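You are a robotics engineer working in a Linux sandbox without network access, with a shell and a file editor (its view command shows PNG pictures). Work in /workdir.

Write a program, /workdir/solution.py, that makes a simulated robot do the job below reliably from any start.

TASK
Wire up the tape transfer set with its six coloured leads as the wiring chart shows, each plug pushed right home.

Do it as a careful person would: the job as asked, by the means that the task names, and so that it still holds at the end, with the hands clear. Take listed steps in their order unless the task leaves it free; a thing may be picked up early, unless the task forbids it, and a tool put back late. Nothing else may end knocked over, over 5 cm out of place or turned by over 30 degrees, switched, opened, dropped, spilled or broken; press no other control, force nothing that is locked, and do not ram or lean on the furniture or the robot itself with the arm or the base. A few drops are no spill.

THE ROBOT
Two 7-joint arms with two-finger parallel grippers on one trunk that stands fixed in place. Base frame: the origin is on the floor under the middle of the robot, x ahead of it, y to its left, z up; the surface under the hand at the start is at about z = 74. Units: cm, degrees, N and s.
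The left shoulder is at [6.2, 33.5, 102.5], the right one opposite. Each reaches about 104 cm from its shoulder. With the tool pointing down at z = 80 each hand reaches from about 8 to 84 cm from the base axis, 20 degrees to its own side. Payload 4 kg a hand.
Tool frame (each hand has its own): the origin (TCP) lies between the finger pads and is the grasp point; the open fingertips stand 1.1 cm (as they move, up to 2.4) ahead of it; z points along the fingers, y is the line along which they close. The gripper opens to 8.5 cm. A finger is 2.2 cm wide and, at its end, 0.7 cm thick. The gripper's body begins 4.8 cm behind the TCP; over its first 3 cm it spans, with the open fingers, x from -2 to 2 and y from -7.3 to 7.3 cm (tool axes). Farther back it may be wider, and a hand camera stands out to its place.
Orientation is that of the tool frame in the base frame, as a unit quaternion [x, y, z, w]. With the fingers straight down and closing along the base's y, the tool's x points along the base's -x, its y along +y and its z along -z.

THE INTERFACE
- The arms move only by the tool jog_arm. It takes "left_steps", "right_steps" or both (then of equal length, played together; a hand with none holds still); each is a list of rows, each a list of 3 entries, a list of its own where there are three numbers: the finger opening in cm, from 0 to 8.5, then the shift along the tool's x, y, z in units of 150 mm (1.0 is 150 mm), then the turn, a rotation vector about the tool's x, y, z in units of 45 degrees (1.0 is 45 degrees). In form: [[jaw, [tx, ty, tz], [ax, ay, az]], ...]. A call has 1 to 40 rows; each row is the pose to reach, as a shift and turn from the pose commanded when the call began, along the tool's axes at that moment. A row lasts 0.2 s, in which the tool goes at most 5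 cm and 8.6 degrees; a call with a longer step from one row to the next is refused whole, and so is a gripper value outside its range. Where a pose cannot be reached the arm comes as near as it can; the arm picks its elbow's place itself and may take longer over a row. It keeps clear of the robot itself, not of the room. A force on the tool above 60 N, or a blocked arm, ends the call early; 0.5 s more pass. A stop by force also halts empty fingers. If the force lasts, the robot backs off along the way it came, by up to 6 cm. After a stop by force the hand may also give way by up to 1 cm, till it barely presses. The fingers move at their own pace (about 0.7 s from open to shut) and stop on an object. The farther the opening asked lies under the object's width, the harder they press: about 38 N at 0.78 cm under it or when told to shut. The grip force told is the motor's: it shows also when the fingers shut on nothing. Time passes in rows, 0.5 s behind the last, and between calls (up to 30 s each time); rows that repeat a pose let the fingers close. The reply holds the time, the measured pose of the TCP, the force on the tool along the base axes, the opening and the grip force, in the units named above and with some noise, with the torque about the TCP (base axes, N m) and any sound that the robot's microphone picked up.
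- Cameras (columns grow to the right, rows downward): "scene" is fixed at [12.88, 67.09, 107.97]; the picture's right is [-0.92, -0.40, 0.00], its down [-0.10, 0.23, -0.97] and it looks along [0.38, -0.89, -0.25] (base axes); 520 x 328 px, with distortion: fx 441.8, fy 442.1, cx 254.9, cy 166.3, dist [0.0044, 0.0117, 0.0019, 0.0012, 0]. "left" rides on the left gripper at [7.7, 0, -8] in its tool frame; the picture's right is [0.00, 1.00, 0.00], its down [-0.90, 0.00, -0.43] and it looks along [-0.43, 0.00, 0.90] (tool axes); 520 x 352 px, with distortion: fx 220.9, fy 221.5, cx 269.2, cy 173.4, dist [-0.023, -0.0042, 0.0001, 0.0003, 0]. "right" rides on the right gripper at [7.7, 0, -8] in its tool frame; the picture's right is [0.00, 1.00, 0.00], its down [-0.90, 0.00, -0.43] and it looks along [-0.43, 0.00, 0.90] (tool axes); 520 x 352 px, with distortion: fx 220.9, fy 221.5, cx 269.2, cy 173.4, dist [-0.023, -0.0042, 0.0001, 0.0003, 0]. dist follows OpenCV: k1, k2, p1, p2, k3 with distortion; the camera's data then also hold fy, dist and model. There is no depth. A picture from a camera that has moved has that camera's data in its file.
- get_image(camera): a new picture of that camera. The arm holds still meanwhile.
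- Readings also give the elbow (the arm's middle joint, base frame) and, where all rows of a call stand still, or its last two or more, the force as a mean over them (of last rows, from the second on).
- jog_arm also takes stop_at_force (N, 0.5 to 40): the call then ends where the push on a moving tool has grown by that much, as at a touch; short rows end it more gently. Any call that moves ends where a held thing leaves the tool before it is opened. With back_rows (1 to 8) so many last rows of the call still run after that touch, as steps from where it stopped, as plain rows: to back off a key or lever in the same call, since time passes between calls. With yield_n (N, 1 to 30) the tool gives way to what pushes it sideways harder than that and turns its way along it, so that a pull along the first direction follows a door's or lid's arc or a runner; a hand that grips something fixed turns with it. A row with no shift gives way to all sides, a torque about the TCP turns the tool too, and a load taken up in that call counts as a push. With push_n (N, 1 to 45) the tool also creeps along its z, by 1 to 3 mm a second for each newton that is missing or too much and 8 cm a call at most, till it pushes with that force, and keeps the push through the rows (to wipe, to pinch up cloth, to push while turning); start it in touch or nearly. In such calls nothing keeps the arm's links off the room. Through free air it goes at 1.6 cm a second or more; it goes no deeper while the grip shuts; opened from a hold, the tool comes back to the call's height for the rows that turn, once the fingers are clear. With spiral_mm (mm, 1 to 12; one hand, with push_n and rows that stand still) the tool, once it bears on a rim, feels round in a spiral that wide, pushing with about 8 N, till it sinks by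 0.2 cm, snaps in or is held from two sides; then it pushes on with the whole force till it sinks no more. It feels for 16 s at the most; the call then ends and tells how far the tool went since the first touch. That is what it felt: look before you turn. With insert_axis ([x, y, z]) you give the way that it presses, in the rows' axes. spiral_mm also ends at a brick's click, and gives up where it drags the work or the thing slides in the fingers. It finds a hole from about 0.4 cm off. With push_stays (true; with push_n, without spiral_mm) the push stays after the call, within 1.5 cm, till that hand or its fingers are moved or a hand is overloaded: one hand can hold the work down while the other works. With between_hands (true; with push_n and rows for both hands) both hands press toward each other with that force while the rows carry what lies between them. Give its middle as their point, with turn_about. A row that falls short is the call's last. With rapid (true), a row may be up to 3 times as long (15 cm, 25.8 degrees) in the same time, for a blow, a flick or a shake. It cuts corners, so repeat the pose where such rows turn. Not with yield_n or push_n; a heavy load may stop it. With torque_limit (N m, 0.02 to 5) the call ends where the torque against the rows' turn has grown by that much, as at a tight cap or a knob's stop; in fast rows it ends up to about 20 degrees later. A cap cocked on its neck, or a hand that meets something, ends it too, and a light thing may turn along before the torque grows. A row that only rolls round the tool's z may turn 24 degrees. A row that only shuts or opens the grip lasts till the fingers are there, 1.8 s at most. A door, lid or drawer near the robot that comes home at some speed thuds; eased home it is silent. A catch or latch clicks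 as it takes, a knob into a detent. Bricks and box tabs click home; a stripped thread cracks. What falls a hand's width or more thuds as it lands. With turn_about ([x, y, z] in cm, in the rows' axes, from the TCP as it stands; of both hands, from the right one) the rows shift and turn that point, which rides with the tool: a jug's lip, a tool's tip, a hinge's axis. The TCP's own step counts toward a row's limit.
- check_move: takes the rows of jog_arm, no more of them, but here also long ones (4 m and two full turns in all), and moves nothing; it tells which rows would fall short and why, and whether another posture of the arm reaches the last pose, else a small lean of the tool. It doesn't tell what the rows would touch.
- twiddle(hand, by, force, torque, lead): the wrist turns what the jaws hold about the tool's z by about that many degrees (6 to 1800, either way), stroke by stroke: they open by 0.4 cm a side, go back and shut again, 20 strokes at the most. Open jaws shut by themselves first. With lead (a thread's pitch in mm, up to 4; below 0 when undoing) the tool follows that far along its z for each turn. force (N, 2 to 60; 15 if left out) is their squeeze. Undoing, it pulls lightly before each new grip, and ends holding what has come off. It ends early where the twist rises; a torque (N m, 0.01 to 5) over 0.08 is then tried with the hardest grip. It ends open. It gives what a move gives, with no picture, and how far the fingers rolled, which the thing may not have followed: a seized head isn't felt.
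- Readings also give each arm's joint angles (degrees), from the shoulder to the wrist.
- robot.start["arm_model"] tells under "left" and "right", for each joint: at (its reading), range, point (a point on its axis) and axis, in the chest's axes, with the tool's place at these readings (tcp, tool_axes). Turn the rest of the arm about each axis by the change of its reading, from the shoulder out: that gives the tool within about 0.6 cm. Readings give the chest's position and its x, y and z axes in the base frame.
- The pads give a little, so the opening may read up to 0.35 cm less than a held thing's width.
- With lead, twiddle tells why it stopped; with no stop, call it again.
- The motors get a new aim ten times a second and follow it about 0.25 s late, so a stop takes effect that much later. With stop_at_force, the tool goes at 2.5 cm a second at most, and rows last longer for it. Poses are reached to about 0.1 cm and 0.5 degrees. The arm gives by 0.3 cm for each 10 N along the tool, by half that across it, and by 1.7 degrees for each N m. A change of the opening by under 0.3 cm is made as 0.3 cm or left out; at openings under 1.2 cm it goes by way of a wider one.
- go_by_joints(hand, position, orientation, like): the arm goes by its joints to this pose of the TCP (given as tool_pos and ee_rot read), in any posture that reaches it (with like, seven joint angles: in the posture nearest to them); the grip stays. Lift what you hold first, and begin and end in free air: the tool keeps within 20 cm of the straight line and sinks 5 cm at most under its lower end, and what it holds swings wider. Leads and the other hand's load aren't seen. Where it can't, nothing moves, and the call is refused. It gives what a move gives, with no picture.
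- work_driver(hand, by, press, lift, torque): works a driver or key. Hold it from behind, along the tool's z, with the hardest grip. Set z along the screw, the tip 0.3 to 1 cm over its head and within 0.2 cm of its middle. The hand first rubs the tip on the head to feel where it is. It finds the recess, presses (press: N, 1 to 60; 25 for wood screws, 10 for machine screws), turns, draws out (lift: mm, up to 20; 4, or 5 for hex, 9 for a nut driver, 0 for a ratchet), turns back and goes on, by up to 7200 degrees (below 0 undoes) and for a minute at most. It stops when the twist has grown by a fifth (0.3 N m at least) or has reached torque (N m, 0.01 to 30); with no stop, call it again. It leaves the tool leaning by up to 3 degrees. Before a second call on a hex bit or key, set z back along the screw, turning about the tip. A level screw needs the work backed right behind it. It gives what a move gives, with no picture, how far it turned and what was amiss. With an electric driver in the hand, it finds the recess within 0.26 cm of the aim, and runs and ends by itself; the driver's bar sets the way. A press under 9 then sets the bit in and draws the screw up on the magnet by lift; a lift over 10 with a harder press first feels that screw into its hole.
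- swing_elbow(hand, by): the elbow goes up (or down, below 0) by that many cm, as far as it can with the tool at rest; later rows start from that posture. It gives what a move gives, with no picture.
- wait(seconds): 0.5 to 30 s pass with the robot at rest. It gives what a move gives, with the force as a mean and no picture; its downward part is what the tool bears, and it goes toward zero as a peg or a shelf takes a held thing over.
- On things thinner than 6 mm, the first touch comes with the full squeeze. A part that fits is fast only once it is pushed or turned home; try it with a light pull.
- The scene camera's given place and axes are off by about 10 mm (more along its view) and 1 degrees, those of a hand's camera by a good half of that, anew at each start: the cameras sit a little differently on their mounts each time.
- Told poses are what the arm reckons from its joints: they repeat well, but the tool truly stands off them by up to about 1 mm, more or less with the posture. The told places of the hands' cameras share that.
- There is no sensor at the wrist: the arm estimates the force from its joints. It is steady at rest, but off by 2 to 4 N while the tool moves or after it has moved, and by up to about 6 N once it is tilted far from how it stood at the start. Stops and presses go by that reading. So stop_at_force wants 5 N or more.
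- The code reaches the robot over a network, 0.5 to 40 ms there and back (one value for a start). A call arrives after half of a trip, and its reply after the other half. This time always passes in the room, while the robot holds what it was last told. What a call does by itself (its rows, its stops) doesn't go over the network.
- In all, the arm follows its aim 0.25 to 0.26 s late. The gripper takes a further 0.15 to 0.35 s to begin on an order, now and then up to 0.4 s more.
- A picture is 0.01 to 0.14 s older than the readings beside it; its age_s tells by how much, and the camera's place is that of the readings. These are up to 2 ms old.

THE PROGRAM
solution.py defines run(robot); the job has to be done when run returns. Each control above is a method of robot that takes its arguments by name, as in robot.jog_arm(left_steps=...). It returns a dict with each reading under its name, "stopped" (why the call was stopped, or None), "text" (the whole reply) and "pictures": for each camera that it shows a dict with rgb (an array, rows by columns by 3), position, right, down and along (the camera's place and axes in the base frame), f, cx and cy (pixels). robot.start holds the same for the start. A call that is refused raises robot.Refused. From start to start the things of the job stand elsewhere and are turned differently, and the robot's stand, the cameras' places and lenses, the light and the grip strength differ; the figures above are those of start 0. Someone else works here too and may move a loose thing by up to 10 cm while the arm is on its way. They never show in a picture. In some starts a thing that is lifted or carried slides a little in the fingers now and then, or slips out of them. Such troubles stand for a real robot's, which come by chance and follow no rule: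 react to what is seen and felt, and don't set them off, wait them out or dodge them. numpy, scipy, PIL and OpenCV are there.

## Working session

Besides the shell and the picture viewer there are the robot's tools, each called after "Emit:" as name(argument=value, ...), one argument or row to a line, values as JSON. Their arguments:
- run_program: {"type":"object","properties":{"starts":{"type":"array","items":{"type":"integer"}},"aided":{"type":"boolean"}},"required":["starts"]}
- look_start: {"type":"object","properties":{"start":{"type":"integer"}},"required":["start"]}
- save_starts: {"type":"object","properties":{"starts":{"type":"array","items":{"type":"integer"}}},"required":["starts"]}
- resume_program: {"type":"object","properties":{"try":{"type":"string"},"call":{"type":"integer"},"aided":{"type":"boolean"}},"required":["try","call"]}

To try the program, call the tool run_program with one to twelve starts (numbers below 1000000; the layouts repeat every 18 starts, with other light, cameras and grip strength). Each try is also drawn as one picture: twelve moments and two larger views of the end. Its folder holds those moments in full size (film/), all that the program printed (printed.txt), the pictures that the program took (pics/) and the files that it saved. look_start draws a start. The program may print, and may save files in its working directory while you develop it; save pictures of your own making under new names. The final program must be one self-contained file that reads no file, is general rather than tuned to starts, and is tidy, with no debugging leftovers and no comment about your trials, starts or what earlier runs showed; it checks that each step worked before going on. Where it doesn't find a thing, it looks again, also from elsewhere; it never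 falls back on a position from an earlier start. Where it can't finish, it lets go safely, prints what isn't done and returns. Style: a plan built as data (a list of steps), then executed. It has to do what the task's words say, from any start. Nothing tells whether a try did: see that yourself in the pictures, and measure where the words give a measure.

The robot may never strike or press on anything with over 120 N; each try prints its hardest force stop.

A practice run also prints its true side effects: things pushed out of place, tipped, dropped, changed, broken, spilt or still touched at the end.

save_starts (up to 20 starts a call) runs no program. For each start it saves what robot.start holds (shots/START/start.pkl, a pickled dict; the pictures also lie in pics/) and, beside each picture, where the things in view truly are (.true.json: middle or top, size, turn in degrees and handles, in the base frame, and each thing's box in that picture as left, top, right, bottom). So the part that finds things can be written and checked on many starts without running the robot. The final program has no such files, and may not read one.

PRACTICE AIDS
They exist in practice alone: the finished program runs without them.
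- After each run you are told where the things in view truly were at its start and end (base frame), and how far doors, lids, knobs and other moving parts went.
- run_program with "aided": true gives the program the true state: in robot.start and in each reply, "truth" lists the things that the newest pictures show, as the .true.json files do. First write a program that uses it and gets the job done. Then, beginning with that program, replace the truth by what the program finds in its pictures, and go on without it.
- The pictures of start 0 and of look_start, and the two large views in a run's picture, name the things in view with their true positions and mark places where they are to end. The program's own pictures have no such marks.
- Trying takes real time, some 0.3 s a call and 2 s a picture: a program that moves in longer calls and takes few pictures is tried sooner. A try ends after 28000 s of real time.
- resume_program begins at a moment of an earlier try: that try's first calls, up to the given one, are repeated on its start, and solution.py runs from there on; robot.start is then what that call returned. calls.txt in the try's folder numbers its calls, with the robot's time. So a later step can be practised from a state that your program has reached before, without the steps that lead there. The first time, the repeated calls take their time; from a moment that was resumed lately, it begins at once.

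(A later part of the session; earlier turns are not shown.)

```bash
cd /workdir && cat src/f_job.py
```

```text
# ---------------------------------------------------------------- the job

# A grip: the arm, its pose with the fingers down around the thing, and how far they open for it.
Grip = namedtuple("Grip", "arm pose opening")
# A plug as found, with a wide and a close map of the table around it.
Sight = namedtuple("Sight", "plug wide close")

GRIP_BACK = 0.3  # the fingertips take a plug this far behind the middle of its body
PITCHES = (8.0, 12.0, 16.0, 20.0, 25.0, 30.0)
CLEAR_OF_PANELS = -9.0
ASIDE_Y = -76.0
PUSH_LIMIT = 32.0
DRAG_LIMIT = 12.0
ATTEMPTS = 7
LOOKOUTS = [(-19.0, 33.0, -2.0), (-25.0, 26.0, -10.0), (-11.0, 23.0, -2.0)]  # x, height, pitch
CLOSE_LOOKS = [(0, 20, -12), (3, 20, -5), (6, 20, 0), (9, 20, 5), (12, 20, 10), (-4, 20, -25),
               (-6, 26, -30), (6, 28, 0)]  # how far back from the thing, height, pitch


def on_table(place, yaw, pitch=0.0, roll=0.0, above=0.0):
    """The pose whose shut fingertips stand at that place, their lowest edge just on the table."""
    lowest = FINGER_HALF_WIDTH * np.sin(np.radians(abs(pitch))) + 0.6 * np.sin(np.radians(abs(roll)))
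    return pose_of(np.r_[place, TABLE + lowest + above], yaw, pitch, roll, at=FINGERTIPS)


def around_plug(arm, place, yaw, pitch, above=0.0):
    return on_table(place - GRIP_BACK * direction(yaw), arm.wrap(yaw), pitch, above=above)


class Job:
    def __init__(self, robot):
        self.bench = Bench()
        self.arms = {hand: Arm(robot, self.bench, hand) for hand in SIDE}
        self.plugged = set()
        self.expected = {}  # (colour, end): the y at which that plug is to be looked for first

    # ------------------------------------------------------------ choosing and moving arms

    def by_preference(self, hand):
        return sorted(self.arms.values(), key=lambda arm: arm.hand != hand)

    def allows(self, arm, pose, opening, margin=0.3):
        """Whether the arm can stand at the pose, and come down to it from above."""
        return all(arm.reaches(way) and not hits(way, opening, self.plugged, margin)
                   for way in (pose, shifted(pose, z=3), shifted(pose, z=6)))

    def go(self, arm, pose, opening=None):
        """Brings the arm to a pose, with the other one out of its way."""
        for other in self.arms.values():
            if other is not arm:
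                other.park()
        return arm.travel(pose, opening, self.plugged)

    def go_empty(self, arm, pose, opening):
        """The same with an empty hand, which can start afresh from its parking posture."""
        if self.go(arm, pose, opening):
            return True
        arm.park()
        return self.go(arm, pose, opening)

    # ------------------------------------------------------------ looking

    def map_from(self, hand, eyes, height=0.5):
        """The table as seen from the first of the (x, y, height, pitch) that a camera can go to."""
        for arm in self.by_preference(hand):
            for x, y, above, pitch in eyes:
                pose = camera_pose(x, y, TABLE + above, arm.easy_yaw((x + 5, y)), pitch)
                if (arm.reaches(pose) and not hits(pose, 0.0, self.plugged, 1.0)
                        and self.go_empty(arm, pose, 0.0)):
                    return TableMap(arm.look(), self.bench, height)
        return None

    def loose_plugs(self, table, colour):
        """The plugs in a map, but for those that stick in sockets."""
        stuck = [self.bench.socket(name) - (1.4, 0, 0) for name in self.plugged
                 if SOCKETS[name].colour == colour]
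        shadows = [table.eye + (at - table.eye) * (table.eye[2] - table.z) / (table.eye[2] - at[2])
                   for at in stuck]
        return [plug for plug in table.plugs(colour)
                if all(np.linalg.norm(plug.place - shadow[:2]) > 3.0 for shadow in shadows)]

    def locate(self, colour, end):
        """Finds a lead's loose plug at its left or right end, and checks it from close by."""
        side, expected = SIDE[end], self.expected[colour, end]
        either = bool(self.plugged & set(CHART[colour]))
        spots = [(x, y, height, pitch) for y in expected + np.array([0, -22, 22, -44, 44, -66, 66])
                 for x, height, pitch in LOOKOUTS if TABLE_RIGHT + 10 < y < TABLE_LEFT - 2]
        spots.sort(key=lambda spot: abs(spot[1] - expected) + 1.2 * abs(spot[2] - LOOKOUTS[0][1]))
        rejected = []
        for count, spot in enumerate(spots):
            wide = self.map_from(end, [spot])
            guesses = [plug for plug in (self.loose_plugs(wide, colour) if wide else [])
                       if plug.score > 0.3 and (either or count > 3 or side * direction(plug.yaw)[1] > -0.3)]
            for guess in guesses[:2]:
                if count < 3 and any(np.linalg.norm(guess.place - place) < 2 for place in rejected):
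                    continue
                x, y = guess.place - 2 * direction(guess.yaw)
                close = self.map_from(end, [(x - back, y, height, pitch) for back, height, pitch in CLOSE_LOOKS])
                for plug in self.loose_plugs(close, colour) if close else []:
                    if np.linalg.norm(plug.place - guess.place) < 12 and plug.score > (0.55 if count < 3 else 0.42):
                        self.expected[colour, end] = plug.place[1]
                        return Sight(plug, wide, close)
                rejected.append(guess.place)
        return None

    # ------------------------------------------------------------ planning grips

    def socket_pose(self, colour, socket, pitch, gap=0.0):
        """The pose that holds a plug, taken with that pitch, with its nose that far off the socket."""
        shape = PLUGS[colour]
        place = self.bench.socket(socket)[:2] - (shape.length / 2 + shape.nose + GRIP_BACK + gap, 0)
        return on_table(place, 0.0, pitch, above=SOCKET_HEIGHT - shape.height / 2)

    def plugging_grip(self, plug, end, socket):
        """A grip on the plug's body from which it can go into the socket, or None."""
        opening = PLUGS[plug.colour].width + 1.0
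        for arm in self.by_preference(end):
            for pitch in PITCHES:
                pose = around_plug(arm, plug.place, plug.yaw, pitch)
                home = self.socket_pose(plug.colour, socket, pitch, -PLUGS[plug.colour].nose - 0.3)
                if (abs(pose[3]) < 170 and self.allows(arm, pose, opening) and arm.reaches(shifted(home, x=1, z=3))
                        and not hits(home, opening, margin=0.0)):
                    return Grip(arm, pose, opening)
        return None

    def carrying_grip(self, plug, end, above):
        """Any grip on the plug's body, with the fingertips that far above the table, or None."""
        opening = PLUGS[plug.colour].width + 1.0
        for arm in self.by_preference(end):
            for pitch in (0.0, 8.0, -8.0, 16.0):
                pose = around_plug(arm, plug.place, plug.yaw, pitch, above)
                if self.allows(arm, pose, opening):
                    return Grip(arm, pose, opening)
        return None

    def cord_grip(self, sight, end, skip):
        """A pinch on the plug's cord where nothing else lies beside it, or None."""
        plug, table = sight.plug, sight.close
        places, yaws = table.cord(plug)
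        others = [colour for colour in PLUGS if colour != plug.colour]
        good = ((table.cover([plug.colour], places, yaws, patch(-1.0, 1.0, 0, 0.05)) > 0.8)
                & (table.cover(others, places, yaws, patch(-1.6, 1.6, 0, 1.7)) < 0.02))
        for index in np.flatnonzero(good[2 + skip:]) + 2 + skip:
            for arm in self.by_preference(end):
                for yaw in sorted(arm.wrap(yaws[index] + np.array([0, 180])), key=abs):
                    pose = on_table(places[index], yaw)
                    if self.allows(arm, pose, 1.8):
                        return Grip(arm, pose, 1.8)
        return None

    def anchor(self, colour):
        """Where the lead's cord leaves a plug that is already in, or None."""
        for name in self.plugged & set(CHART[colour]):
            return self.bench.socket(name)[:2] - (4.0, 0.0)
        return None

    def laying_pose(self, sight, end, grip, wanted):
        """The pose that lays the gripped plug down on a free spot near the wanted one, or None."""
        plug, arm = sight.plug, grip.arm
        others = [colour for colour in PLUGS if colour != plug.colour]
        tries = grid(np.arange(-26, CLEAR_OF_PANELS - 0.9, 1.0), wanted[1] + np.arange(-12, 13, 1.0),
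                     SIDE[end] * np.arange(30, 121, 15.0)).reshape(-1, 3)
        places, yaws = tries[:, :2], tries[:, 2]
        turns = near_angle(yaws - plug.yaw, 0)
        ground = patch(-3.5, 3.0, 0, 2.8)[::5]
        costs = (np.linalg.norm(places - wanted, axis=1) + 0.05 * np.abs(turns)
                 + 0.5 * np.maximum(0, (plug.place - places) @ direction(plug.yaw))
                 + 150 * sight.wide.cover(others, places, yaws, ground)
                 + 10 * (1 - sight.wide.at(sight.wide.seen, places)))
        usable = (places[:, 1] > ASIDE_Y - 3) & (places[:, 1] < TABLE_LEFT - 5)
        if self.anchor(plug.colour) is not None:
            tails = places - 2.3 * direction(yaws)
            usable &= np.linalg.norm(tails - self.anchor(plug.colour), axis=1) < LEAD_LENGTH - 6
        held = (grip.pose[:2] - plug.place) @ direction(plug.yaw + np.array([0, 90])).T
        for index in np.argsort(costs)[usable[np.argsort(costs)]][:300]:
            pose = np.r_[along(places[index], yaws[index], held[None])[0], grip.pose[2],
                         grip.pose[3] + turns[index], grip.pose[4:]]
            if -60 < arm.side * pose[3] < 280 and self.allows(arm, pose, grip.opening):
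                return pose
        return None

    # ------------------------------------------------------------ taking and laying down

    def aim_at(self, grip, plug):
        """Hovers over a body grip and corrects it by a last look. None if the plug has gone."""
        arm = grip.arm
        if not self.go_empty(arm, shifted(grip.pose, z=6), grip.opening):
            return None
        for seen in TableMap(arm.look(), self.bench).plugs(plug.colour):
            turn = near_angle(seen.yaw - plug.yaw, 0)
            if seen.score > 0.4 and np.linalg.norm(seen.place - plug.place) < 1.0 and abs(turn) < 12:
                return grip._replace(pose=grip.pose + np.r_[seen.place - plug.place, 0, turn, 0, 0])
        return None

    def take(self, grip, width):
        """Lowers the hovering fingers, feels for the table and shuts them. True if they hold."""
        arm, pose = grip.arm, grip.pose
        arm.move(shifted(pose, z=1.5), step=2.5)
        arm.settle(shifted(pose, z=1.5))
        resting = arm.force()
        arm.move(shifted(pose, z=0.55), step=0.5)
        if (arm.force() - resting)[2] < 7:
            arm.move(shifted(pose, z=-0.2), step=0.4, hold=2)
            rise = np.clip(arm.measured()[2] - pose[2], 0.0, 0.4)
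            arm.move(shifted(pose, z=0.05 + rise), step=0.4)
            arm.move(opening=0.0, hold=3)
            if -0.35 < arm.width() - width < 0.15:
                return True
        self.let_go(arm, grip.opening)
        return False

    def let_go(self, arm, opening):
        arm.move(opening=opening, hold=2)
        arm.move(shifted(arm.commanded(), z=6), step=2.0, hold=0)

    def carry(self, grip, target, height):
        """Takes what the fingers hold to another place on the table and lets go of it there."""
        arm, start = grip.arm, grip.arm.commanded()
        outward = min(0.0, max(target[0] - start[0], -3.0))
        ways = shifted(start, z=height), shifted(start, x=outward, z=height), shifted(target, z=height)
        arrived = arm.move(*ways, step=0.5, turn=4.0, stop_at_force=DRAG_LIMIT)
        below = arm.commanded()
        below[2] = grip.pose[2] + 0.15
        arm.move(below, step=1.0, stop_at_force=DRAG_LIMIT)
        self.let_go(arm, grip.opening)
        return arrived

    def rake(self, sight, end, skip):
        """Draws the cord behind a plug away from the panels with the shut, leaning fingers."""
        places, _ = sight.close.cord(sight.plug)
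        behind = 0.6 * np.arange(len(places))
        costs = np.abs(behind - 2.0 - 3.0 * skip) + 8 * np.maximum(0, places[:, 0] + 2.0)
        for index in np.argsort(costs):
            for arm in self.by_preference(end):
                for lean in (12.0, 20.0, 28.0):
                    place = np.array([min(places[index, 0] + 1.4, -0.9), places[index, 1]])
                    pose = on_table(place, 90.0 * arm.side, 0.0, -lean * arm.side, above=0.08)
                    out = shifted(pose, x=CLEAR_OF_PANELS - 3 - place[0])
                    if self.allows(arm, pose, 0.0, 0.1) and arm.reaches(out):
                        if not self.go_empty(arm, shifted(pose, x=-1.5, z=6), 0.0):
                            return
                        arm.move(shifted(pose, z=2.0), step=2.0)
                        arm.settle(shifted(pose, z=2.0))
                        arm.move(pose, step=0.3, stop_at_force=8)
                        arm.move(np.r_[out[:2], arm.commanded()[2], out[3:]], step=0.5, stop_at_force=2 * DRAG_LIMIT)
                        arm.move(shifted(arm.commanded(), x=0.5), shifted(arm.commanded(), x=0.5, z=6), step=2.0)
                        return

    def shift(self, sight, end, wanted, attempt):
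        """Moves a plug to a free spot near the wanted one, by whatever grip its place allows."""
        plug = sight.plug
        hindrance = sight.close.hindrance(plug)
        grip = None
        if hindrance != "more" and attempt % 3 < 2:
            grip = self.carrying_grip(plug, end, 0.0 if hindrance == "nothing" else 0.45)
        by_body = grip is not None
        if not by_body:
            grip = self.cord_grip(sight, end, 4 * (attempt // 3))
            far = grip is None or np.linalg.norm(grip.pose[:2] - plug.place) > 10
            if far and plug.place[0] > CLEAR_OF_PANELS:
                return self.rake(sight, end, attempt % 3)
        target = self.laying_pose(sight, end, grip, wanted) if grip else None
        if target is None:
            return None
        if by_body:
            grip = self.aim_at(grip, plug)
        elif not self.go_empty(grip.arm, shifted(grip.pose, z=6), grip.opening):
            return None
        if grip and self.take(grip, PLUGS[plug.colour].width if by_body else 0.45):
            self.carry(grip, target, 2.5)
            self.expected[plug.colour, end] = grip.arm.commanded()[1]
        return None

    # ------------------------------------------------------------ plugging in

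    def push_home(self, arm, front, nose):
        """Pushes the held plug straight in from the pose where its nose meets the socket."""
        resting = arm.force()
        arm.move(shifted(front, x=0.1), step=0.3, hold=2)
        while not arm.heard("snap"):
            force, miss = arm.force() - resting, arm.measured() - front
            if force[0] < -PUSH_LIMIT or miss[0] > nose + 0.55:
                return False
            if not arm.move(arm.commanded() + np.r_[0.25, 0.03 * force[1:], -0.7 * miss[3:]], hold=2):
                return arm.heard("snap")
        return True

    def plug_with(self, grip, colour, socket):
        """Carries the held plug to the socket and pushes it home; lets go only if that worked."""
        arm, start, shape = grip.arm, grip.arm.commanded(), PLUGS[colour]
        rise = arm.measured()[2] - grip.pose[2]
        front = shifted(self.socket_pose(colour, socket, grip.pose[4]), z=rise)
        before = shifted(front, x=-9.0, z=3.0)
        lifted = shifted(start, *(-direction(start[3])), z=4.0)
        turned = np.r_[0.7 * start[:2] + 0.3 * before[:2], before[2:]]
        turned[0] = min(turned[0], before[0])
        ways = [lifted, np.r_[min(lifted[0], CLEAR_OF_PANELS), lifted[1], before[2], lifted[3:]],
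                turned, before, shifted(front, x=-1.0, z=2.5)]
        if not arm.move(*ways, step=2.0, turn=6.0) or arm.width() < shape.width - 0.4:
            return False
        arm.move(shifted(front, x=-0.5), step=1.0)
        arm.settle(shifted(front, x=-0.5))
        if self.push_home(arm, front, shape.nose):
            arm.move(arm.measured(), step=0.5)
            self.plugged.add(socket)
            self.let_go(arm, grip.opening - 0.2)
            return True
        arm.move(shifted(front, x=-1.0), step=0.4)
        arm.move(shifted(front, x=-2.0, z=2.5), before, step=2.0)
        return False

    # ------------------------------------------------------------ the steps of the plan

    def find_sockets(self):
        for arm in sorted(self.arms.values(), key=lambda arm: arm.side * arm.commanded()[1]):
            arm.park()
        for colour, sockets in CHART.items():
            middle = np.mean([SOCKETS[name].y for name in sockets]) / 2 - 14
            self.expected.update({(colour, end): middle + 20 * side for end, side in SIDE.items()})
        return survey(self.bench, self.arms)

    def pull_aside(self, colour):
        """Pulls a lead to the right, out of the ground that the phono leads' loops will cover."""
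        for attempt in range(ATTEMPTS):
            sight = self.locate(colour, "right")
            if sight is None:
                return False
            x, y = sight.plug.place
            if y < ASIDE_Y + 6:
                self.expected[colour, "left"] = y + LEAD_LENGTH + 3
                return True
            self.shift(sight, "right", np.array([min(x, CLEAR_OF_PANELS - 3), ASIDE_Y]), attempt)
        return False

    def draw_out(self, colour):
        """Gets a lead's left plug away from the panels before other plugs stick out above it."""
        for attempt in range(ATTEMPTS):
            sight = self.locate(colour, "left")
            if sight is None:
                return False
            if sight.plug.place[0] < CLEAR_OF_PANELS + 1:
                return True
            self.shift(sight, "left", sight.plug.place - (5.0, 0.0), attempt)
        return False

    def plug_in(self, colour, end):
        socket = CHART[colour][end == "right"]
        for attempt in range(ATTEMPTS):
            sight = self.locate(colour, end)
            if sight is None:
                return False
            plug = sight.plug
            grip = self.plugging_grip(plug, end, socket)
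            if grip is None or sight.close.hindrance(plug) != "nothing":
                self.shift(sight, end, plug.place - (3.0 * (plug.place[0] > -18), 0.0), attempt)
                continue
            grip = self.aim_at(grip, plug)
            if grip is None or not self.take(grip, PLUGS[colour].width):
                continue
            if self.plug_with(grip, colour, socket):
                return True
            wanted = np.array([-16.0, self.bench.socket_y[socket] + 6 * SIDE[end]])
            target = self.laying_pose(sight, end, grip, wanted)
            target = grip.pose if target is None else target
            self.go(grip.arm, shifted(target, z=5))
            self.carry(grip, target, 0.0)
            self.expected[colour, end] = target[1]
        return False

    def clear_hands(self):
        for arm in self.arms.values():
            arm.park()
        return True


Step = namedtuple("Step", "action arguments")
PHONO_LEADS, OTHER_LEADS = ("red", "white", "yellow"), ("grey", "blue", "green")
PLAN = [
    Step(Job.find_sockets, ()),
    *[Step(Job.pull_aside, (colour,)) for colour in OTHER_LEADS],
    *[Step(Job.draw_out, (colour,)) for colour in OTHER_LEADS + PHONO_LEADS],
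    *[Step(Job.plug_in, (colour, "left")) for colour in PHONO_LEADS],
    *[Step(Job.plug_in, (colour, "right")) for colour in reversed(PHONO_LEADS)],
    *[Step(Job.plug_in, (colour, "left")) for colour in ("blue", "green", "grey")],
    *[Step(Job.plug_in, (colour, "right")) for colour in ("grey", "green", "blue")],
    Step(Job.clear_hands, ()),
]


def run(robot):
    job = Job(robot)
    for step in PLAN:
        if not step.action(job, *step.arguments):
            print("not done:", step.action.__name__, *step.arguments)
```

```bash
cd /workdir && cat src/d_arm.py dev.py build.sh
```

```text
# ---------------------------------------------------------------- moving

def between(poses, step, turn):
    """The poses along straight lines through the given ones, without the first."""
    path = []
    for start, end in zip(poses, poses[1:]):
        way = end - start
        count = max(1, int(np.ceil(max(np.linalg.norm(way[:3]) / step, np.linalg.norm(way[3:]) / turn))))
        path += [start + way * (k + 1) / count for k in range(count)]
    return path


def gripper_hull(opening):
    """Points on the outside of the gripper, its camera and the wrist, in the tool frame."""
    points = list(grid([5.0, 10.5], [-2.5, 0.0, 2.5], [-6.5, -11.5]).reshape(-1, 3))
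    for back in np.r_[OUTLINE[:, 0], 2.3, 7.0, 13.0, 20.0]:
        depth, width, share = (np.interp(back, OUTLINE[:, 0], column) for column in OUTLINE[:, 1:].T)
        width += share * opening
        corner = 1.0 if back < 10 else 0.72
        rim = [(0, 1), (0, -1), (1, 0), (-1, 0)] + list(corner * grid([-1, 1], [-1, 1]).reshape(-1, 2))
        points += [(a * depth, b * width, FINGER_REACH - back) for a, b in rim]
    return np.array(points)


def hits(pose, opening, plugged=(), margin=0.3):
    """Whether the hand would touch one of the boxes, or a plug in one of the given sockets."""
    x, y, z = (gripper_hull(opening) @ tool_axes(*pose[3:]).T + pose[:3]).T
    blocks = [(0.0, box.right - 1, box.left + 1, TABLE + box.height) for box in BOXES.values()]
    blocks += [(-5.0, SOCKETS[name].y - 1.5, SOCKETS[name].y + 1.5, TABLE + SOCKET_HEIGHT + 0.6)
               for name in plugged]
    return any(((x > front - margin) & (y > right) & (y < left) & (z < top + margin)).any()
               for front, right, left, top in blocks)


class Arm:
    """One arm, commanded by poses of the bench frame."""

    def __init__(self, robot, bench, hand):
        self.robot, self.bench, self.hand, self.side = robot, bench, hand, SIDE[hand]
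        self.reply = robot.start
        self.mount = np.zeros(6)
        self.opening = min(self.width(), 8.5)
        self.aim = self.tool()
        self.parked = False

    def tool(self):
        """The measured place and axes of the tool in the base frame."""
        return (np.array(self.reply[self.hand + "_tool_pos"]),
                Rotation.from_quat(self.reply[self.hand + "_ee_rot"]).as_matrix())

    def width(self):
        return self.reply[self.hand + "_width"]

    def force(self):
        return np.array(self.reply[self.hand + "_force"]) @ self.bench.axes

    def heard(self, sound):
        return any(sound in line for line in self.reply["text"].splitlines() if "heard" in line)

    def wrap(self, yaw):
        """The heading within the range that this wrist turns through."""
        return near_angle(yaw, 115 * self.side)

    def in_bench(self, tool):
        yaw, pitch, roll = tool_angles(self.bench.axes.T @ tool[1])
        return np.r_[self.bench.from_base(tool[0]), self.wrap(yaw), pitch, roll]

    def in_base(self, pose):
        return self.bench.to_base(pose[:3]), self.bench.axes @ tool_axes(*pose[3:])

    def commanded(self):
        return self.in_bench(self.aim)

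    def measured(self):
        return self.in_bench(self.tool())

    def bearing(self, point):
        """The heading from the shoulder to a point."""
        way = np.asarray(point)[:2] - self.bench.from_base(SHOULDER * [1, self.side, 1])[:2]
        return np.degrees(np.arctan2(way[1], way[0]))

    def easy_yaw(self, point):
        """The heading nearest to straight ahead that leaves the wrist some room to turn."""
        return self.side * max(0.0, self.side * self.bearing(point) - 10)

    def reaches(self, pose):
        position, axes = self.in_base(pose)
        wrist = position - WRIST_BACK * axes[:, 2] - SHOULDER * [1, self.side, 1]
        return (ARM_SPAN[0] < np.linalg.norm(wrist) < ARM_SPAN[1] and np.hypot(*wrist[:2]) > 12
                and self.side * (pose[3] - self.bearing(pose)) > -50)

    def move(self, *poses, opening=None, step=4.0, turn=8.0, hold=1, **options):
        """Goes through the poses in straight lines. False if it was stopped or fell short."""
        if opening is not None:
            self.opening = opening
        path = between([self.commanded(), *(poses or [self.commanded()])], step, turn)
        path += path[-1:] * hold
        self.parked = False
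        for first in range(0, len(path), 20):
            origin, axes = self.aim
            aims = [self.in_base(pose) for pose in path[first:first + 20]]
            rows = [[self.opening, list((position - origin) @ axes / 15),
                     list(Rotation.from_matrix(axes.T @ frame).as_rotvec(degrees=True) / 45)]
                    for position, frame in aims]
            self.reply = self.robot.jog_arm(**{self.hand + "_steps": rows}, **options)
            self.aim = aims[-1]
            miss = self.measured() - self.commanded()
            if (self.reply["stopped"] or np.abs(miss[3:]).max() > 8
                    or np.linalg.norm(miss[:3]) > 0.6 + 0.1 * np.linalg.norm(self.force())):
                self.aim = self.tool()
                return False
        return True

    def settle(self, pose):
        """Trims the pose in free air until the readings agree with it."""
        for _ in range(3):
            miss = self.measured() - pose
            if np.abs(miss[:3]).max() < 0.04 and np.abs(miss[3:]).max() < 0.4:
                break
            self.aim = self.tool()
            self.move(pose, step=1.0, hold=1)
        return np.abs((self.measured() - pose)[:3]).max() < 0.2

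    def travel(self, pose, opening=None, plugged=()):
        """Goes to a pose, as high on the way as the boxes demand."""
        start = self.commanded()
        widest = max(self.width(), opening or 0.0)
        for height in (83.0, 86.0, 90.0, 94.0, 99.0):
            ways = [np.r_[end[:2], max(end[2], height), end[3:]] for end in (start, pose)]
            path = between(ways, 2.0, 8.0)[:-1]
            if not any(hits(way, widest, plugged, 0.0) for way in path):
                break
        return self.move(*ways, pose, opening=opening)

    def park(self):
        """Takes the empty hand high up to its own side, in a posture with room in every joint."""
        if self.parked:
            return
        if self.commanded()[2] < 99:
            self.move(shifted(self.commanded(), z=100 - self.commanded()[2]))
        axes = tool_axes(35.0 * self.side)
        self.reply = self.robot.go_by_joints(
            hand=self.hand, position=[38.0, 43.0 * self.side, 107.0],
            orientation=list(Rotation.from_matrix(axes).as_quat()), like=[-17, 15, 0, 90, 0, 75, 160])
        self.aim = self.tool()
        self.parked = True

    def look(self):
        picture = self.robot.get_image(camera=self.hand)["pictures"][self.hand]
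        return View(picture, self.hand, self.tool(), self.width(), self.mount)


# ================= development harness
import sys, os, pickle, time, traceback
np.set_printoptions(precision=2, suppress=True, linewidth=220)
DEV = dict(n=0, truth={}, t0=time.time())
LOG = open('out.txt', 'w', buffering=1)
def log(*a): print(*a, file=LOG)
def _truth(r):
    T = r.get('truth')
    if T: DEV['last_truth'] = T
_move = Arm.move
def move(self, *poses, **kw):
    ok = _move(self, *poses, **kw); r = self.reply
    w = poses[-1] if poses else self.commanded()
    ex = [l for l in r['text'].split('\n') if not l.startswith(('left', 'right', 'chest', 'time_s'))]
    log('   ', self.hand[0], sys._getframe(1).f_code.co_name, '' if ok else 'FAIL', w, 'e', (self.measured()-w), 'F', self.force().round(1), 'w', self.width(),
        'q', np.round(r[self.hand+'_joint angles']).astype(int) if not ok else '', ' '.join(ex), 't', r['time_s'])
    return ok
Arm.move = move
def look(self):
    r = self.robot.get_image(camera=self.hand); _truth(r)
    v = View(r['pictures'][self.hand], self.hand, self.tool(), self.width(), self.mount)
    f = sys._getframe(1); name = DEV.get('tag') or f.f_code.co_name
    pickle.dump(dict(picture=v.picture, hand=self.hand, tool=self.tool(), opening=self.width(), mount=self.mount.copy(),
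                     bench=(*self.bench.origin[:2], self.bench.yaw), socket_y=dict(self.bench.socket_y), truth=r.get('truth'), t=self.reply['time_s']), open('snap_%03d_%s.pkl' % (DEV['n'], name), 'wb'))
    log('  LOOK', DEV['n'], name); DEV['n'] += 1
    return v
Arm.look = look
def short(x):
    if isinstance(x, (list, tuple)) and not hasattr(x, '_fields'): return '[' + ', '.join(short(y) for y in x[:5]) + ']'
    if hasattr(x, '_fields'): return type(x).__name__ + '(' + ', '.join(short(y) for y in x) + ')'
    if isinstance(x, (float, np.floating)): return '%.2f' % x
    if isinstance(x, np.ndarray): return str(x) if x.size < 9 else 'arr%s' % (x.shape,)
    if isinstance(x, Arm): return x.hand
    if isinstance(x, (str, int, bool, np.bool_, type(None))): return str(x)
    return '.'
def traced(f):
    def g(*a, **k):
        r = f(*a, **k); log(' ', f.__name__, short(a), '->', short(r)); return r
    return g
for _n in ('find_row', 'adjust', 'find_fingertip', 'calibrate', 'find_plugs', 'fit_plug', 'socket_offset'):
    if _n in globals(): globals()[_n] = traced(globals()[_n])
def method(cls, name, pre=False):
    f = getattr(cls, name)
    def g(self, *a, **k):
        if pre: log('>>', name, short(a))
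        r = f(self, *a, **k); log(' <' if pre else '  ', name, short(a), '->', short(r)); return r
    g.__name__ = name; setattr(cls, name, g)
for _n in ('locate', 'shift', 'rake', 'plug_with'): method(Job, _n, True)
for _n in ('loose_plugs', 'plugging_grip', 'carrying_grip', 'cord_grip', 'laying_pose', 'aim_at', 'take', 'push_home'): method(Job, _n)
method(TableMap, 'hindrance')
_push = Job.push_home
def push_home(self, arm, *a):
    DEV['tag'] = 'held'; arm.look(); DEV['tag'] = None
    return _push(self, arm, *a)
Job.push_home = push_home
def _step(s):
    def g(job, *a):
        t = max(x.reply['time_s'] for x in job.arms.values()); log('\nSTEP', s.action.__name__, a, 't', t, 'calls', DEV.get('calls'))
        r = s.action(job, *a); log('DONE' if r else 'NOTDONE', s.action.__name__, a, 'took %.0f' % (max(x.reply['time_s'] for x in job.arms.values()) - t)); return r
    g.__name__ = s.action.__name__
    return s._replace(action=g)
PLAN[:] = [_step(s) for s in PLAN]
_run = run
def run(robot):
    try: _run(robot)
    except Exception: log(traceback.format_exc()); print('CRASH', traceback.format_exc()[-300:])
    log('real', time.time() - DEV['t0'])
#!/bin/bash
# build.sh [extra files] : final sources, then the extras
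cd /workdir; cat src/*.py "$@" > solution.py && python -c "import ast;ast.parse(open('solution.py').read())" && wc -l solution.py
```

```bash
cd /workdir && cat src/b_cal.py src/e_survey.py
```

```text
# ---------------------------------------------------------------- pictures

class View:
    """A hand camera's picture. `mount` corrects its told place: a shift and a rotation vector."""

    def __init__(self, picture, hand, tool, opening, mount):
        self.picture, self.hand, self.opening, self.mount = picture, hand, opening, mount
        self.tool_position, self.tool_axes = tool
        self.rgb = np.asarray(picture["rgb"], np.float32)

    def camera(self):
        """The camera's place and axes in the base frame."""
        axes = np.array([self.picture[key] for key in ("right", "down", "along")]).T
        return (np.asarray(self.picture["position"]) + axes @ self.mount[:3],
                axes @ Rotation.from_rotvec(self.mount[3:]).as_matrix())

    def project(self, points):
        """Pixels of points of the base frame."""
        centre, axes = self.camera()
        seen = (points - centre) @ axes
        depth = np.maximum(seen[..., 2], 0.4 * np.linalg.norm(seen, axis=-1))
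        x, y = seen[..., 0] / depth, seen[..., 1] / depth
        k1, k2, p1, p2, k3 = self.picture["dist"]
        r2 = x * x + y * y
        radial = 1 + r2 * (k1 + r2 * (k2 + r2 * k3))
        x, y = (x * radial + 2 * p1 * x * y + p2 * (r2 + 2 * x * x),
                y * radial + p1 * (r2 + 2 * y * y) + 2 * p2 * x * y)
        return np.stack([self.picture["f"] * x + self.picture["cx"],
                         self.picture["fy"] * y + self.picture["cy"]], -1)

    def colours(self, points):
        """What the picture shows at a two-dimensional array of points."""
        pixels = self.project(points).astype(np.float32)
        colours = cv2.remap(self.rgb, pixels, None, cv2.INTER_CUBIC, None, cv2.BORDER_REPLICATE)
        return np.maximum(colours, 0)

    def shows(self, points):
        """Which points lie in the picture and are not behind the hand's own fingers."""
        pixels = self.project(points)
        inside = ((pixels > 2) & (pixels < np.array(self.rgb.shape[1::-1]) - 3)).all(-1)
        eye = (self.camera()[0] - self.tool_position) @ self.tool_axes
        ray = (points - self.tool_position) @ self.tool_axes - eye
        hit = eye + ray * ((1.2 - eye[0]) / np.minimum(ray[..., :1], -1e-6))
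        aside, ahead = np.abs(hit[..., 1]) - self.opening / 2, hit[..., 2]
        finger = ((ahead < FINGER_REACH + 0.3) & (aside < 1.5 + 1.3 * np.maximum(0, -0.3 - ahead))
                  & (aside > -0.3 - 0.45 * (FINGER_REACH - ahead)))
        return inside & ~finger & (ahead > -4.6)

    def on_tool(self, points):
        return points @ self.tool_axes.T + self.tool_position


def tint(rgb, colour):
    """How strongly the pixels show a lead's colour; for white and grey, how light they are."""
    red, green, blue = np.moveaxis(rgb, -1, 0)
    if colour == "yellow":
        return np.minimum(red, green) - blue - np.abs(red - 1.15 * green)
    if colour == "red":
        return red - np.maximum(green, blue) - np.abs(green - blue)
    if colour == "green":
        return green - np.maximum(red, blue)
    if colour == "blue":
        return blue - np.maximum(red, green)
    return rgb.min(-1)


def peak(scores):
    """The highest score of a map, and its place to a fraction of a cell."""
    cell = np.unravel_index(scores.argmax(), scores.shape)
    place = np.array(cell, float)
    for axis, line in enumerate((scores[:, cell[1]], scores[cell[0]])):
        if 0 < cell[axis] < len(line) - 1:
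            before, top, after = line[cell[axis] - 1:cell[axis] + 2]
            place[axis] += 0.5 * (before - after) / min(before - 2 * top + after, -1e-9)
    return scores[cell], place


def match(view, place, pattern, size, search, reading, step=0.05):
    """Slides a pattern of half that size over a plane; place(a, b) gives the plane's points.

    Returns the correlation for each shift up to `search`, cell by cell of `step`.
    """
    def cells(half):
        return np.arange(-round(half / step), round(half / step) + 1) * step

    a, b = np.moveaxis(grid(cells(size[0]), cells(size[1])), -1, 0)
    template = cv2.GaussianBlur(pattern(a, b).astype(np.float32), (0, 0), 0.08 / step)
    a, b = np.moveaxis(grid(cells(size[0] + search), cells(size[1] + search)), -1, 0)
    patch = reading(view.colours(place(a, b))).astype(np.float32)
    return cv2.matchTemplate(patch, template, cv2.TM_CCOEFF_NORMED)


def shift_of(scores, step=0.05):
    score, place = peak(scores)
    return score, (place - (np.array(scores.shape) - 1) / 2) * step


# ---------------------------------------------------------------- sockets and camera mounts

def find_row(view):
    """The rough place of the socket row in a picture from above: (score, x, y, yaw)."""
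    step = 0.25
    xs, ys = np.arange(35, 90, step), np.arange(-85, 60, step)
    points = grid(xs, ys, [TABLE + SOCKET_HEIGHT])[:, :, 0]
    rgb = cv2.GaussianBlur(view.colours(points), (0, 0), 0.7)
    rings = {}
    for colour in ("yellow", "red", "green", "blue", "white"):
        level = np.clip(tint(rgb, colour) / (rgb.mean(-1) + 25), 0, 0.6)
        if colour == "white":
            level = np.clip(np.log((rgb.min(-1) + 25) / (cv2.blur(rgb.min(-1), (9, 9)) + 25)), 0, 0.6)
        beside = np.maximum(np.roll(level, 7, 1), np.roll(level, -7, 1))
        rings[colour] = (level - beside) * view.shows(points)
    found = []
    for yaw in np.arange(-20, 20.1, 1.0):
        along = direction(yaw + 90) / step
        total = sum(np.roll(rings[colour], tuple(np.round(-y * along).astype(int)), (0, 1))
                    for colour, y in SOCKETS.values() if colour in rings)
        score, (i, j) = peak(total)
        found.append((score, xs[0] + i * step, ys[0] + j * step, yaw))
    return max(found)


def socket_scores(view, bench, name, search):
    """Correlation with the socket's coloured surround, for shifts along y and z."""
    colour = SOCKETS[name].colour
    centre = bench.socket(name)

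    def place(a, b):
        return bench.to_base(centre + np.stack([0 * a, a, b], -1))

    def ring(a, b):
        return (np.hypot(a, b) < 0.78) & (np.hypot(a, b) > 0.22)

    def frame(a, b):
        half = PLUGS[colour].width / 4 + 0.65
        return (abs(a) < half) & (abs(b) < 0.68) & ~((abs(a) < half - 0.4) & (abs(b) < 0.28))

    pattern, size = (ring, (1.15, 1.0)) if PLUGS[colour].round else (frame, (1.5, 0.95))
    return match(view, place, pattern, size, search, lambda rgb: tint(rgb, colour))


def find_sockets(view, bench, search):
    """The pixels of the sockets in a picture, by name."""
    eye = bench.from_base(view.camera()[0])
    corners = np.array([[0, a, b] for a in (-1.2, 1.2) for b in (-0.9, 0.9)])
    scores = {name: socket_scores(view, bench, name, search) for name in SOCKETS
              if view.shows(bench.to_base(bench.socket(name) + corners)).all()
              and abs(bench.socket_y[name] - eye[1]) < 1.4 * abs(eye[0])}
    if not scores:
        return {}
    common = shift_of(sum(np.maximum(score, 0) ** 2 for score in scores.values()))[1]
    pixels = {}
    for name, score in scores.items():
        best, shift = shift_of(score)
        if best > 0.7 and np.abs(shift - common).max() < 0.3 + 0.3 * search:
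            pixels[name] = view.project(bench.to_base(bench.socket(name) + np.r_[0, shift]))
    return pixels


TIP_EDGE = np.array([FINGER_HALF_WIDTH, 0.0, 2.32])  # the shut fingertips' edge next to the camera


def find_fingertip(view):
    """The pixel of the shut fingers' tip, seen dark against the table, or None."""
    def place(a, b):
        return view.on_tool(TIP_EDGE + np.stack([0 * a, a, b - 0.6], -1))

    def outline(a, b):
        return 1.0 - ((abs(a) < 0.55) & (b < 0.6) | (abs(a) < 1.12) & (b < -0.25))

    scores = match(view, place, outline, (1.5, 1.2), 3.0, lambda rgb: rgb.max(-1))
    best, shift = shift_of(scores)
    return view.project(view.on_tool(TIP_EDGE + np.r_[0, shift])) if best > 0.75 else None


def adjust(bench, mounts, sightings, tips):
    """Fits the bench's place, the sockets' places and both camera mounts to what was seen.

    sightings: (view, {socket: pixel}); tips: (view, pixel). Returns the typical miss in pixels.
    """
    nominal = np.array([socket.y for socket in SOCKETS.values()])
    rough = np.r_[bench.origin[:2], bench.yaw]
    spread = np.r_[5, 5, 5, np.tile([0.6] * 3 + [0.012] * 3, 2), np.full(len(SOCKETS), 0.06)]

    def misses(change):
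        bench.place(*(rough + change[:3]))
        mounts["left"][:], mounts["right"][:] = change[3:9], change[9:15]
        bench.socket_y = dict(zip(SOCKETS, nominal + change[15:]))
        out = [view.project(bench.to_base(np.array([bench.socket(name) for name in pixels])))
               - np.array(list(pixels.values())) for view, pixels in sightings if pixels]
        out += [[2, 0.5] * (view.project(view.on_tool(TIP_EDGE)) - pixel) for view, pixel in tips]
        return np.concatenate([miss.ravel() for miss in out])

    start = np.r_[0, 0, 0, mounts["left"], mounts["right"], np.zeros(len(SOCKETS))]
    fit = least_squares(lambda change: np.r_[misses(change) / 0.3, change / spread], start,
                        x_scale=spread, loss="soft_l1", f_scale=2.0)
    return np.median(np.abs(misses(fit.x)))



# ---------------------------------------------------------------- finding the sockets

# Camera places as (x, y, z, yaw, pitch). Those for finding the row are in the base frame.
ROW_LOOKS = [{"left": (36, 10, 110, 0, 15), "right": (36, -15, 110, 0, 15)},
             {"left": (42, 22, 112, 0, 12), "right": (42, -28, 112, 0, 12)},
             {"left": (30, 0, 108, 0, 22), "right": (30, -5, 108, 0, 22)}]
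FAR_LOOKS = {"left": [(-21, 0, 99, 10, 20), (-21, -28, 99, 15, 24)],
             "right": [(-21, -48, 99, -10, 20), (-21, -16, 99, -20, 24)]}
NEAR_LOOKS = {"left": [(-11, -3, 96, 0, 10), (-17, -14, 91, 0, 25), (-12, -26, 96, 0, 15)],
              "right": [(-15, -54, 96, -10, 20), (-17, -42, 92, 0, 25), (-11, -17, 96, 0, 10)]}
TIP_LOOKS = [(-22, 92), (-16, 90), (-26, 96)]  # the TCP's x and z, with the table as background


def camera_pose(x, y, z, yaw, pitch):
    return pose_of((x, y, z), yaw, pitch, at=CAMERA)


def views_from(arm, places):
    poses = [camera_pose(*place) for place in places]
    return [arm.look() for pose in poses if arm.reaches(pose) and arm.travel(pose, opening=0.0)]


def sight_fingertip(arm):
    """A picture of the shut fingers and their tip's pixel in it, in a list; else an empty one."""
    y = FAR_LOOKS[arm.hand][0][1] - 6 * arm.side
    for x, z in TIP_LOOKS:
        arm.travel(np.array([x, y, z, 20.0 * arm.side, 5.0, 0.0]), opening=0.0)
        view = arm.look()
        pixel = find_fingertip(view)
        if pixel is not None:
            return [(view, pixel)]
    return []


def calibrate(bench, arms, views, tips):
    """Fits the sockets' places and the cameras' mounts. False if the pictures don't bear it out."""
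    for search in (2.5, 0.8, 0.4):
        sightings = [(view, find_sockets(view, bench, search)) for view in views]
        if not any(pixels for _, pixels in sightings):
            return False
        miss = adjust(bench, {hand: arm.mount for hand, arm in arms.items()}, sightings, tips)
    found = {hand: {name for view, pixels in sightings if view.hand == hand for name in pixels}
             for hand in arms}
    return miss < 0.5 and min(map(len, found.values())) >= 5 and len(found["left"] | found["right"]) >= 11


def survey(bench, arms):
    """Finds the row of sockets from high up, then measures it from afar and from close by."""
    for looks in ROW_LOOKS:
        bench.place(0.0, 0.0, 0.0)
        rows, views, tips = [], [], []
        for arm in arms.values():
            arm.mount[:] = 0
            rows += [find_row(view) for view in views_from(arm, [looks[arm.hand]])]
            arm.park()
        if not rows or max(rows)[0] < 2.0:
            continue
        bench.place(*max(rows)[1:])
        for arm in arms.values():
            tips += sight_fingertip(arm)
            views += views_from(arm, FAR_LOOKS[arm.hand])
            arm.park()
        if not calibrate(bench, arms, views, tips):
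            continue
        for arm in arms.values():
            views += views_from(arm, NEAR_LOOKS[arm.hand])
            arm.park()
        if calibrate(bench, arms, views, tips):
            return True
    return False
```

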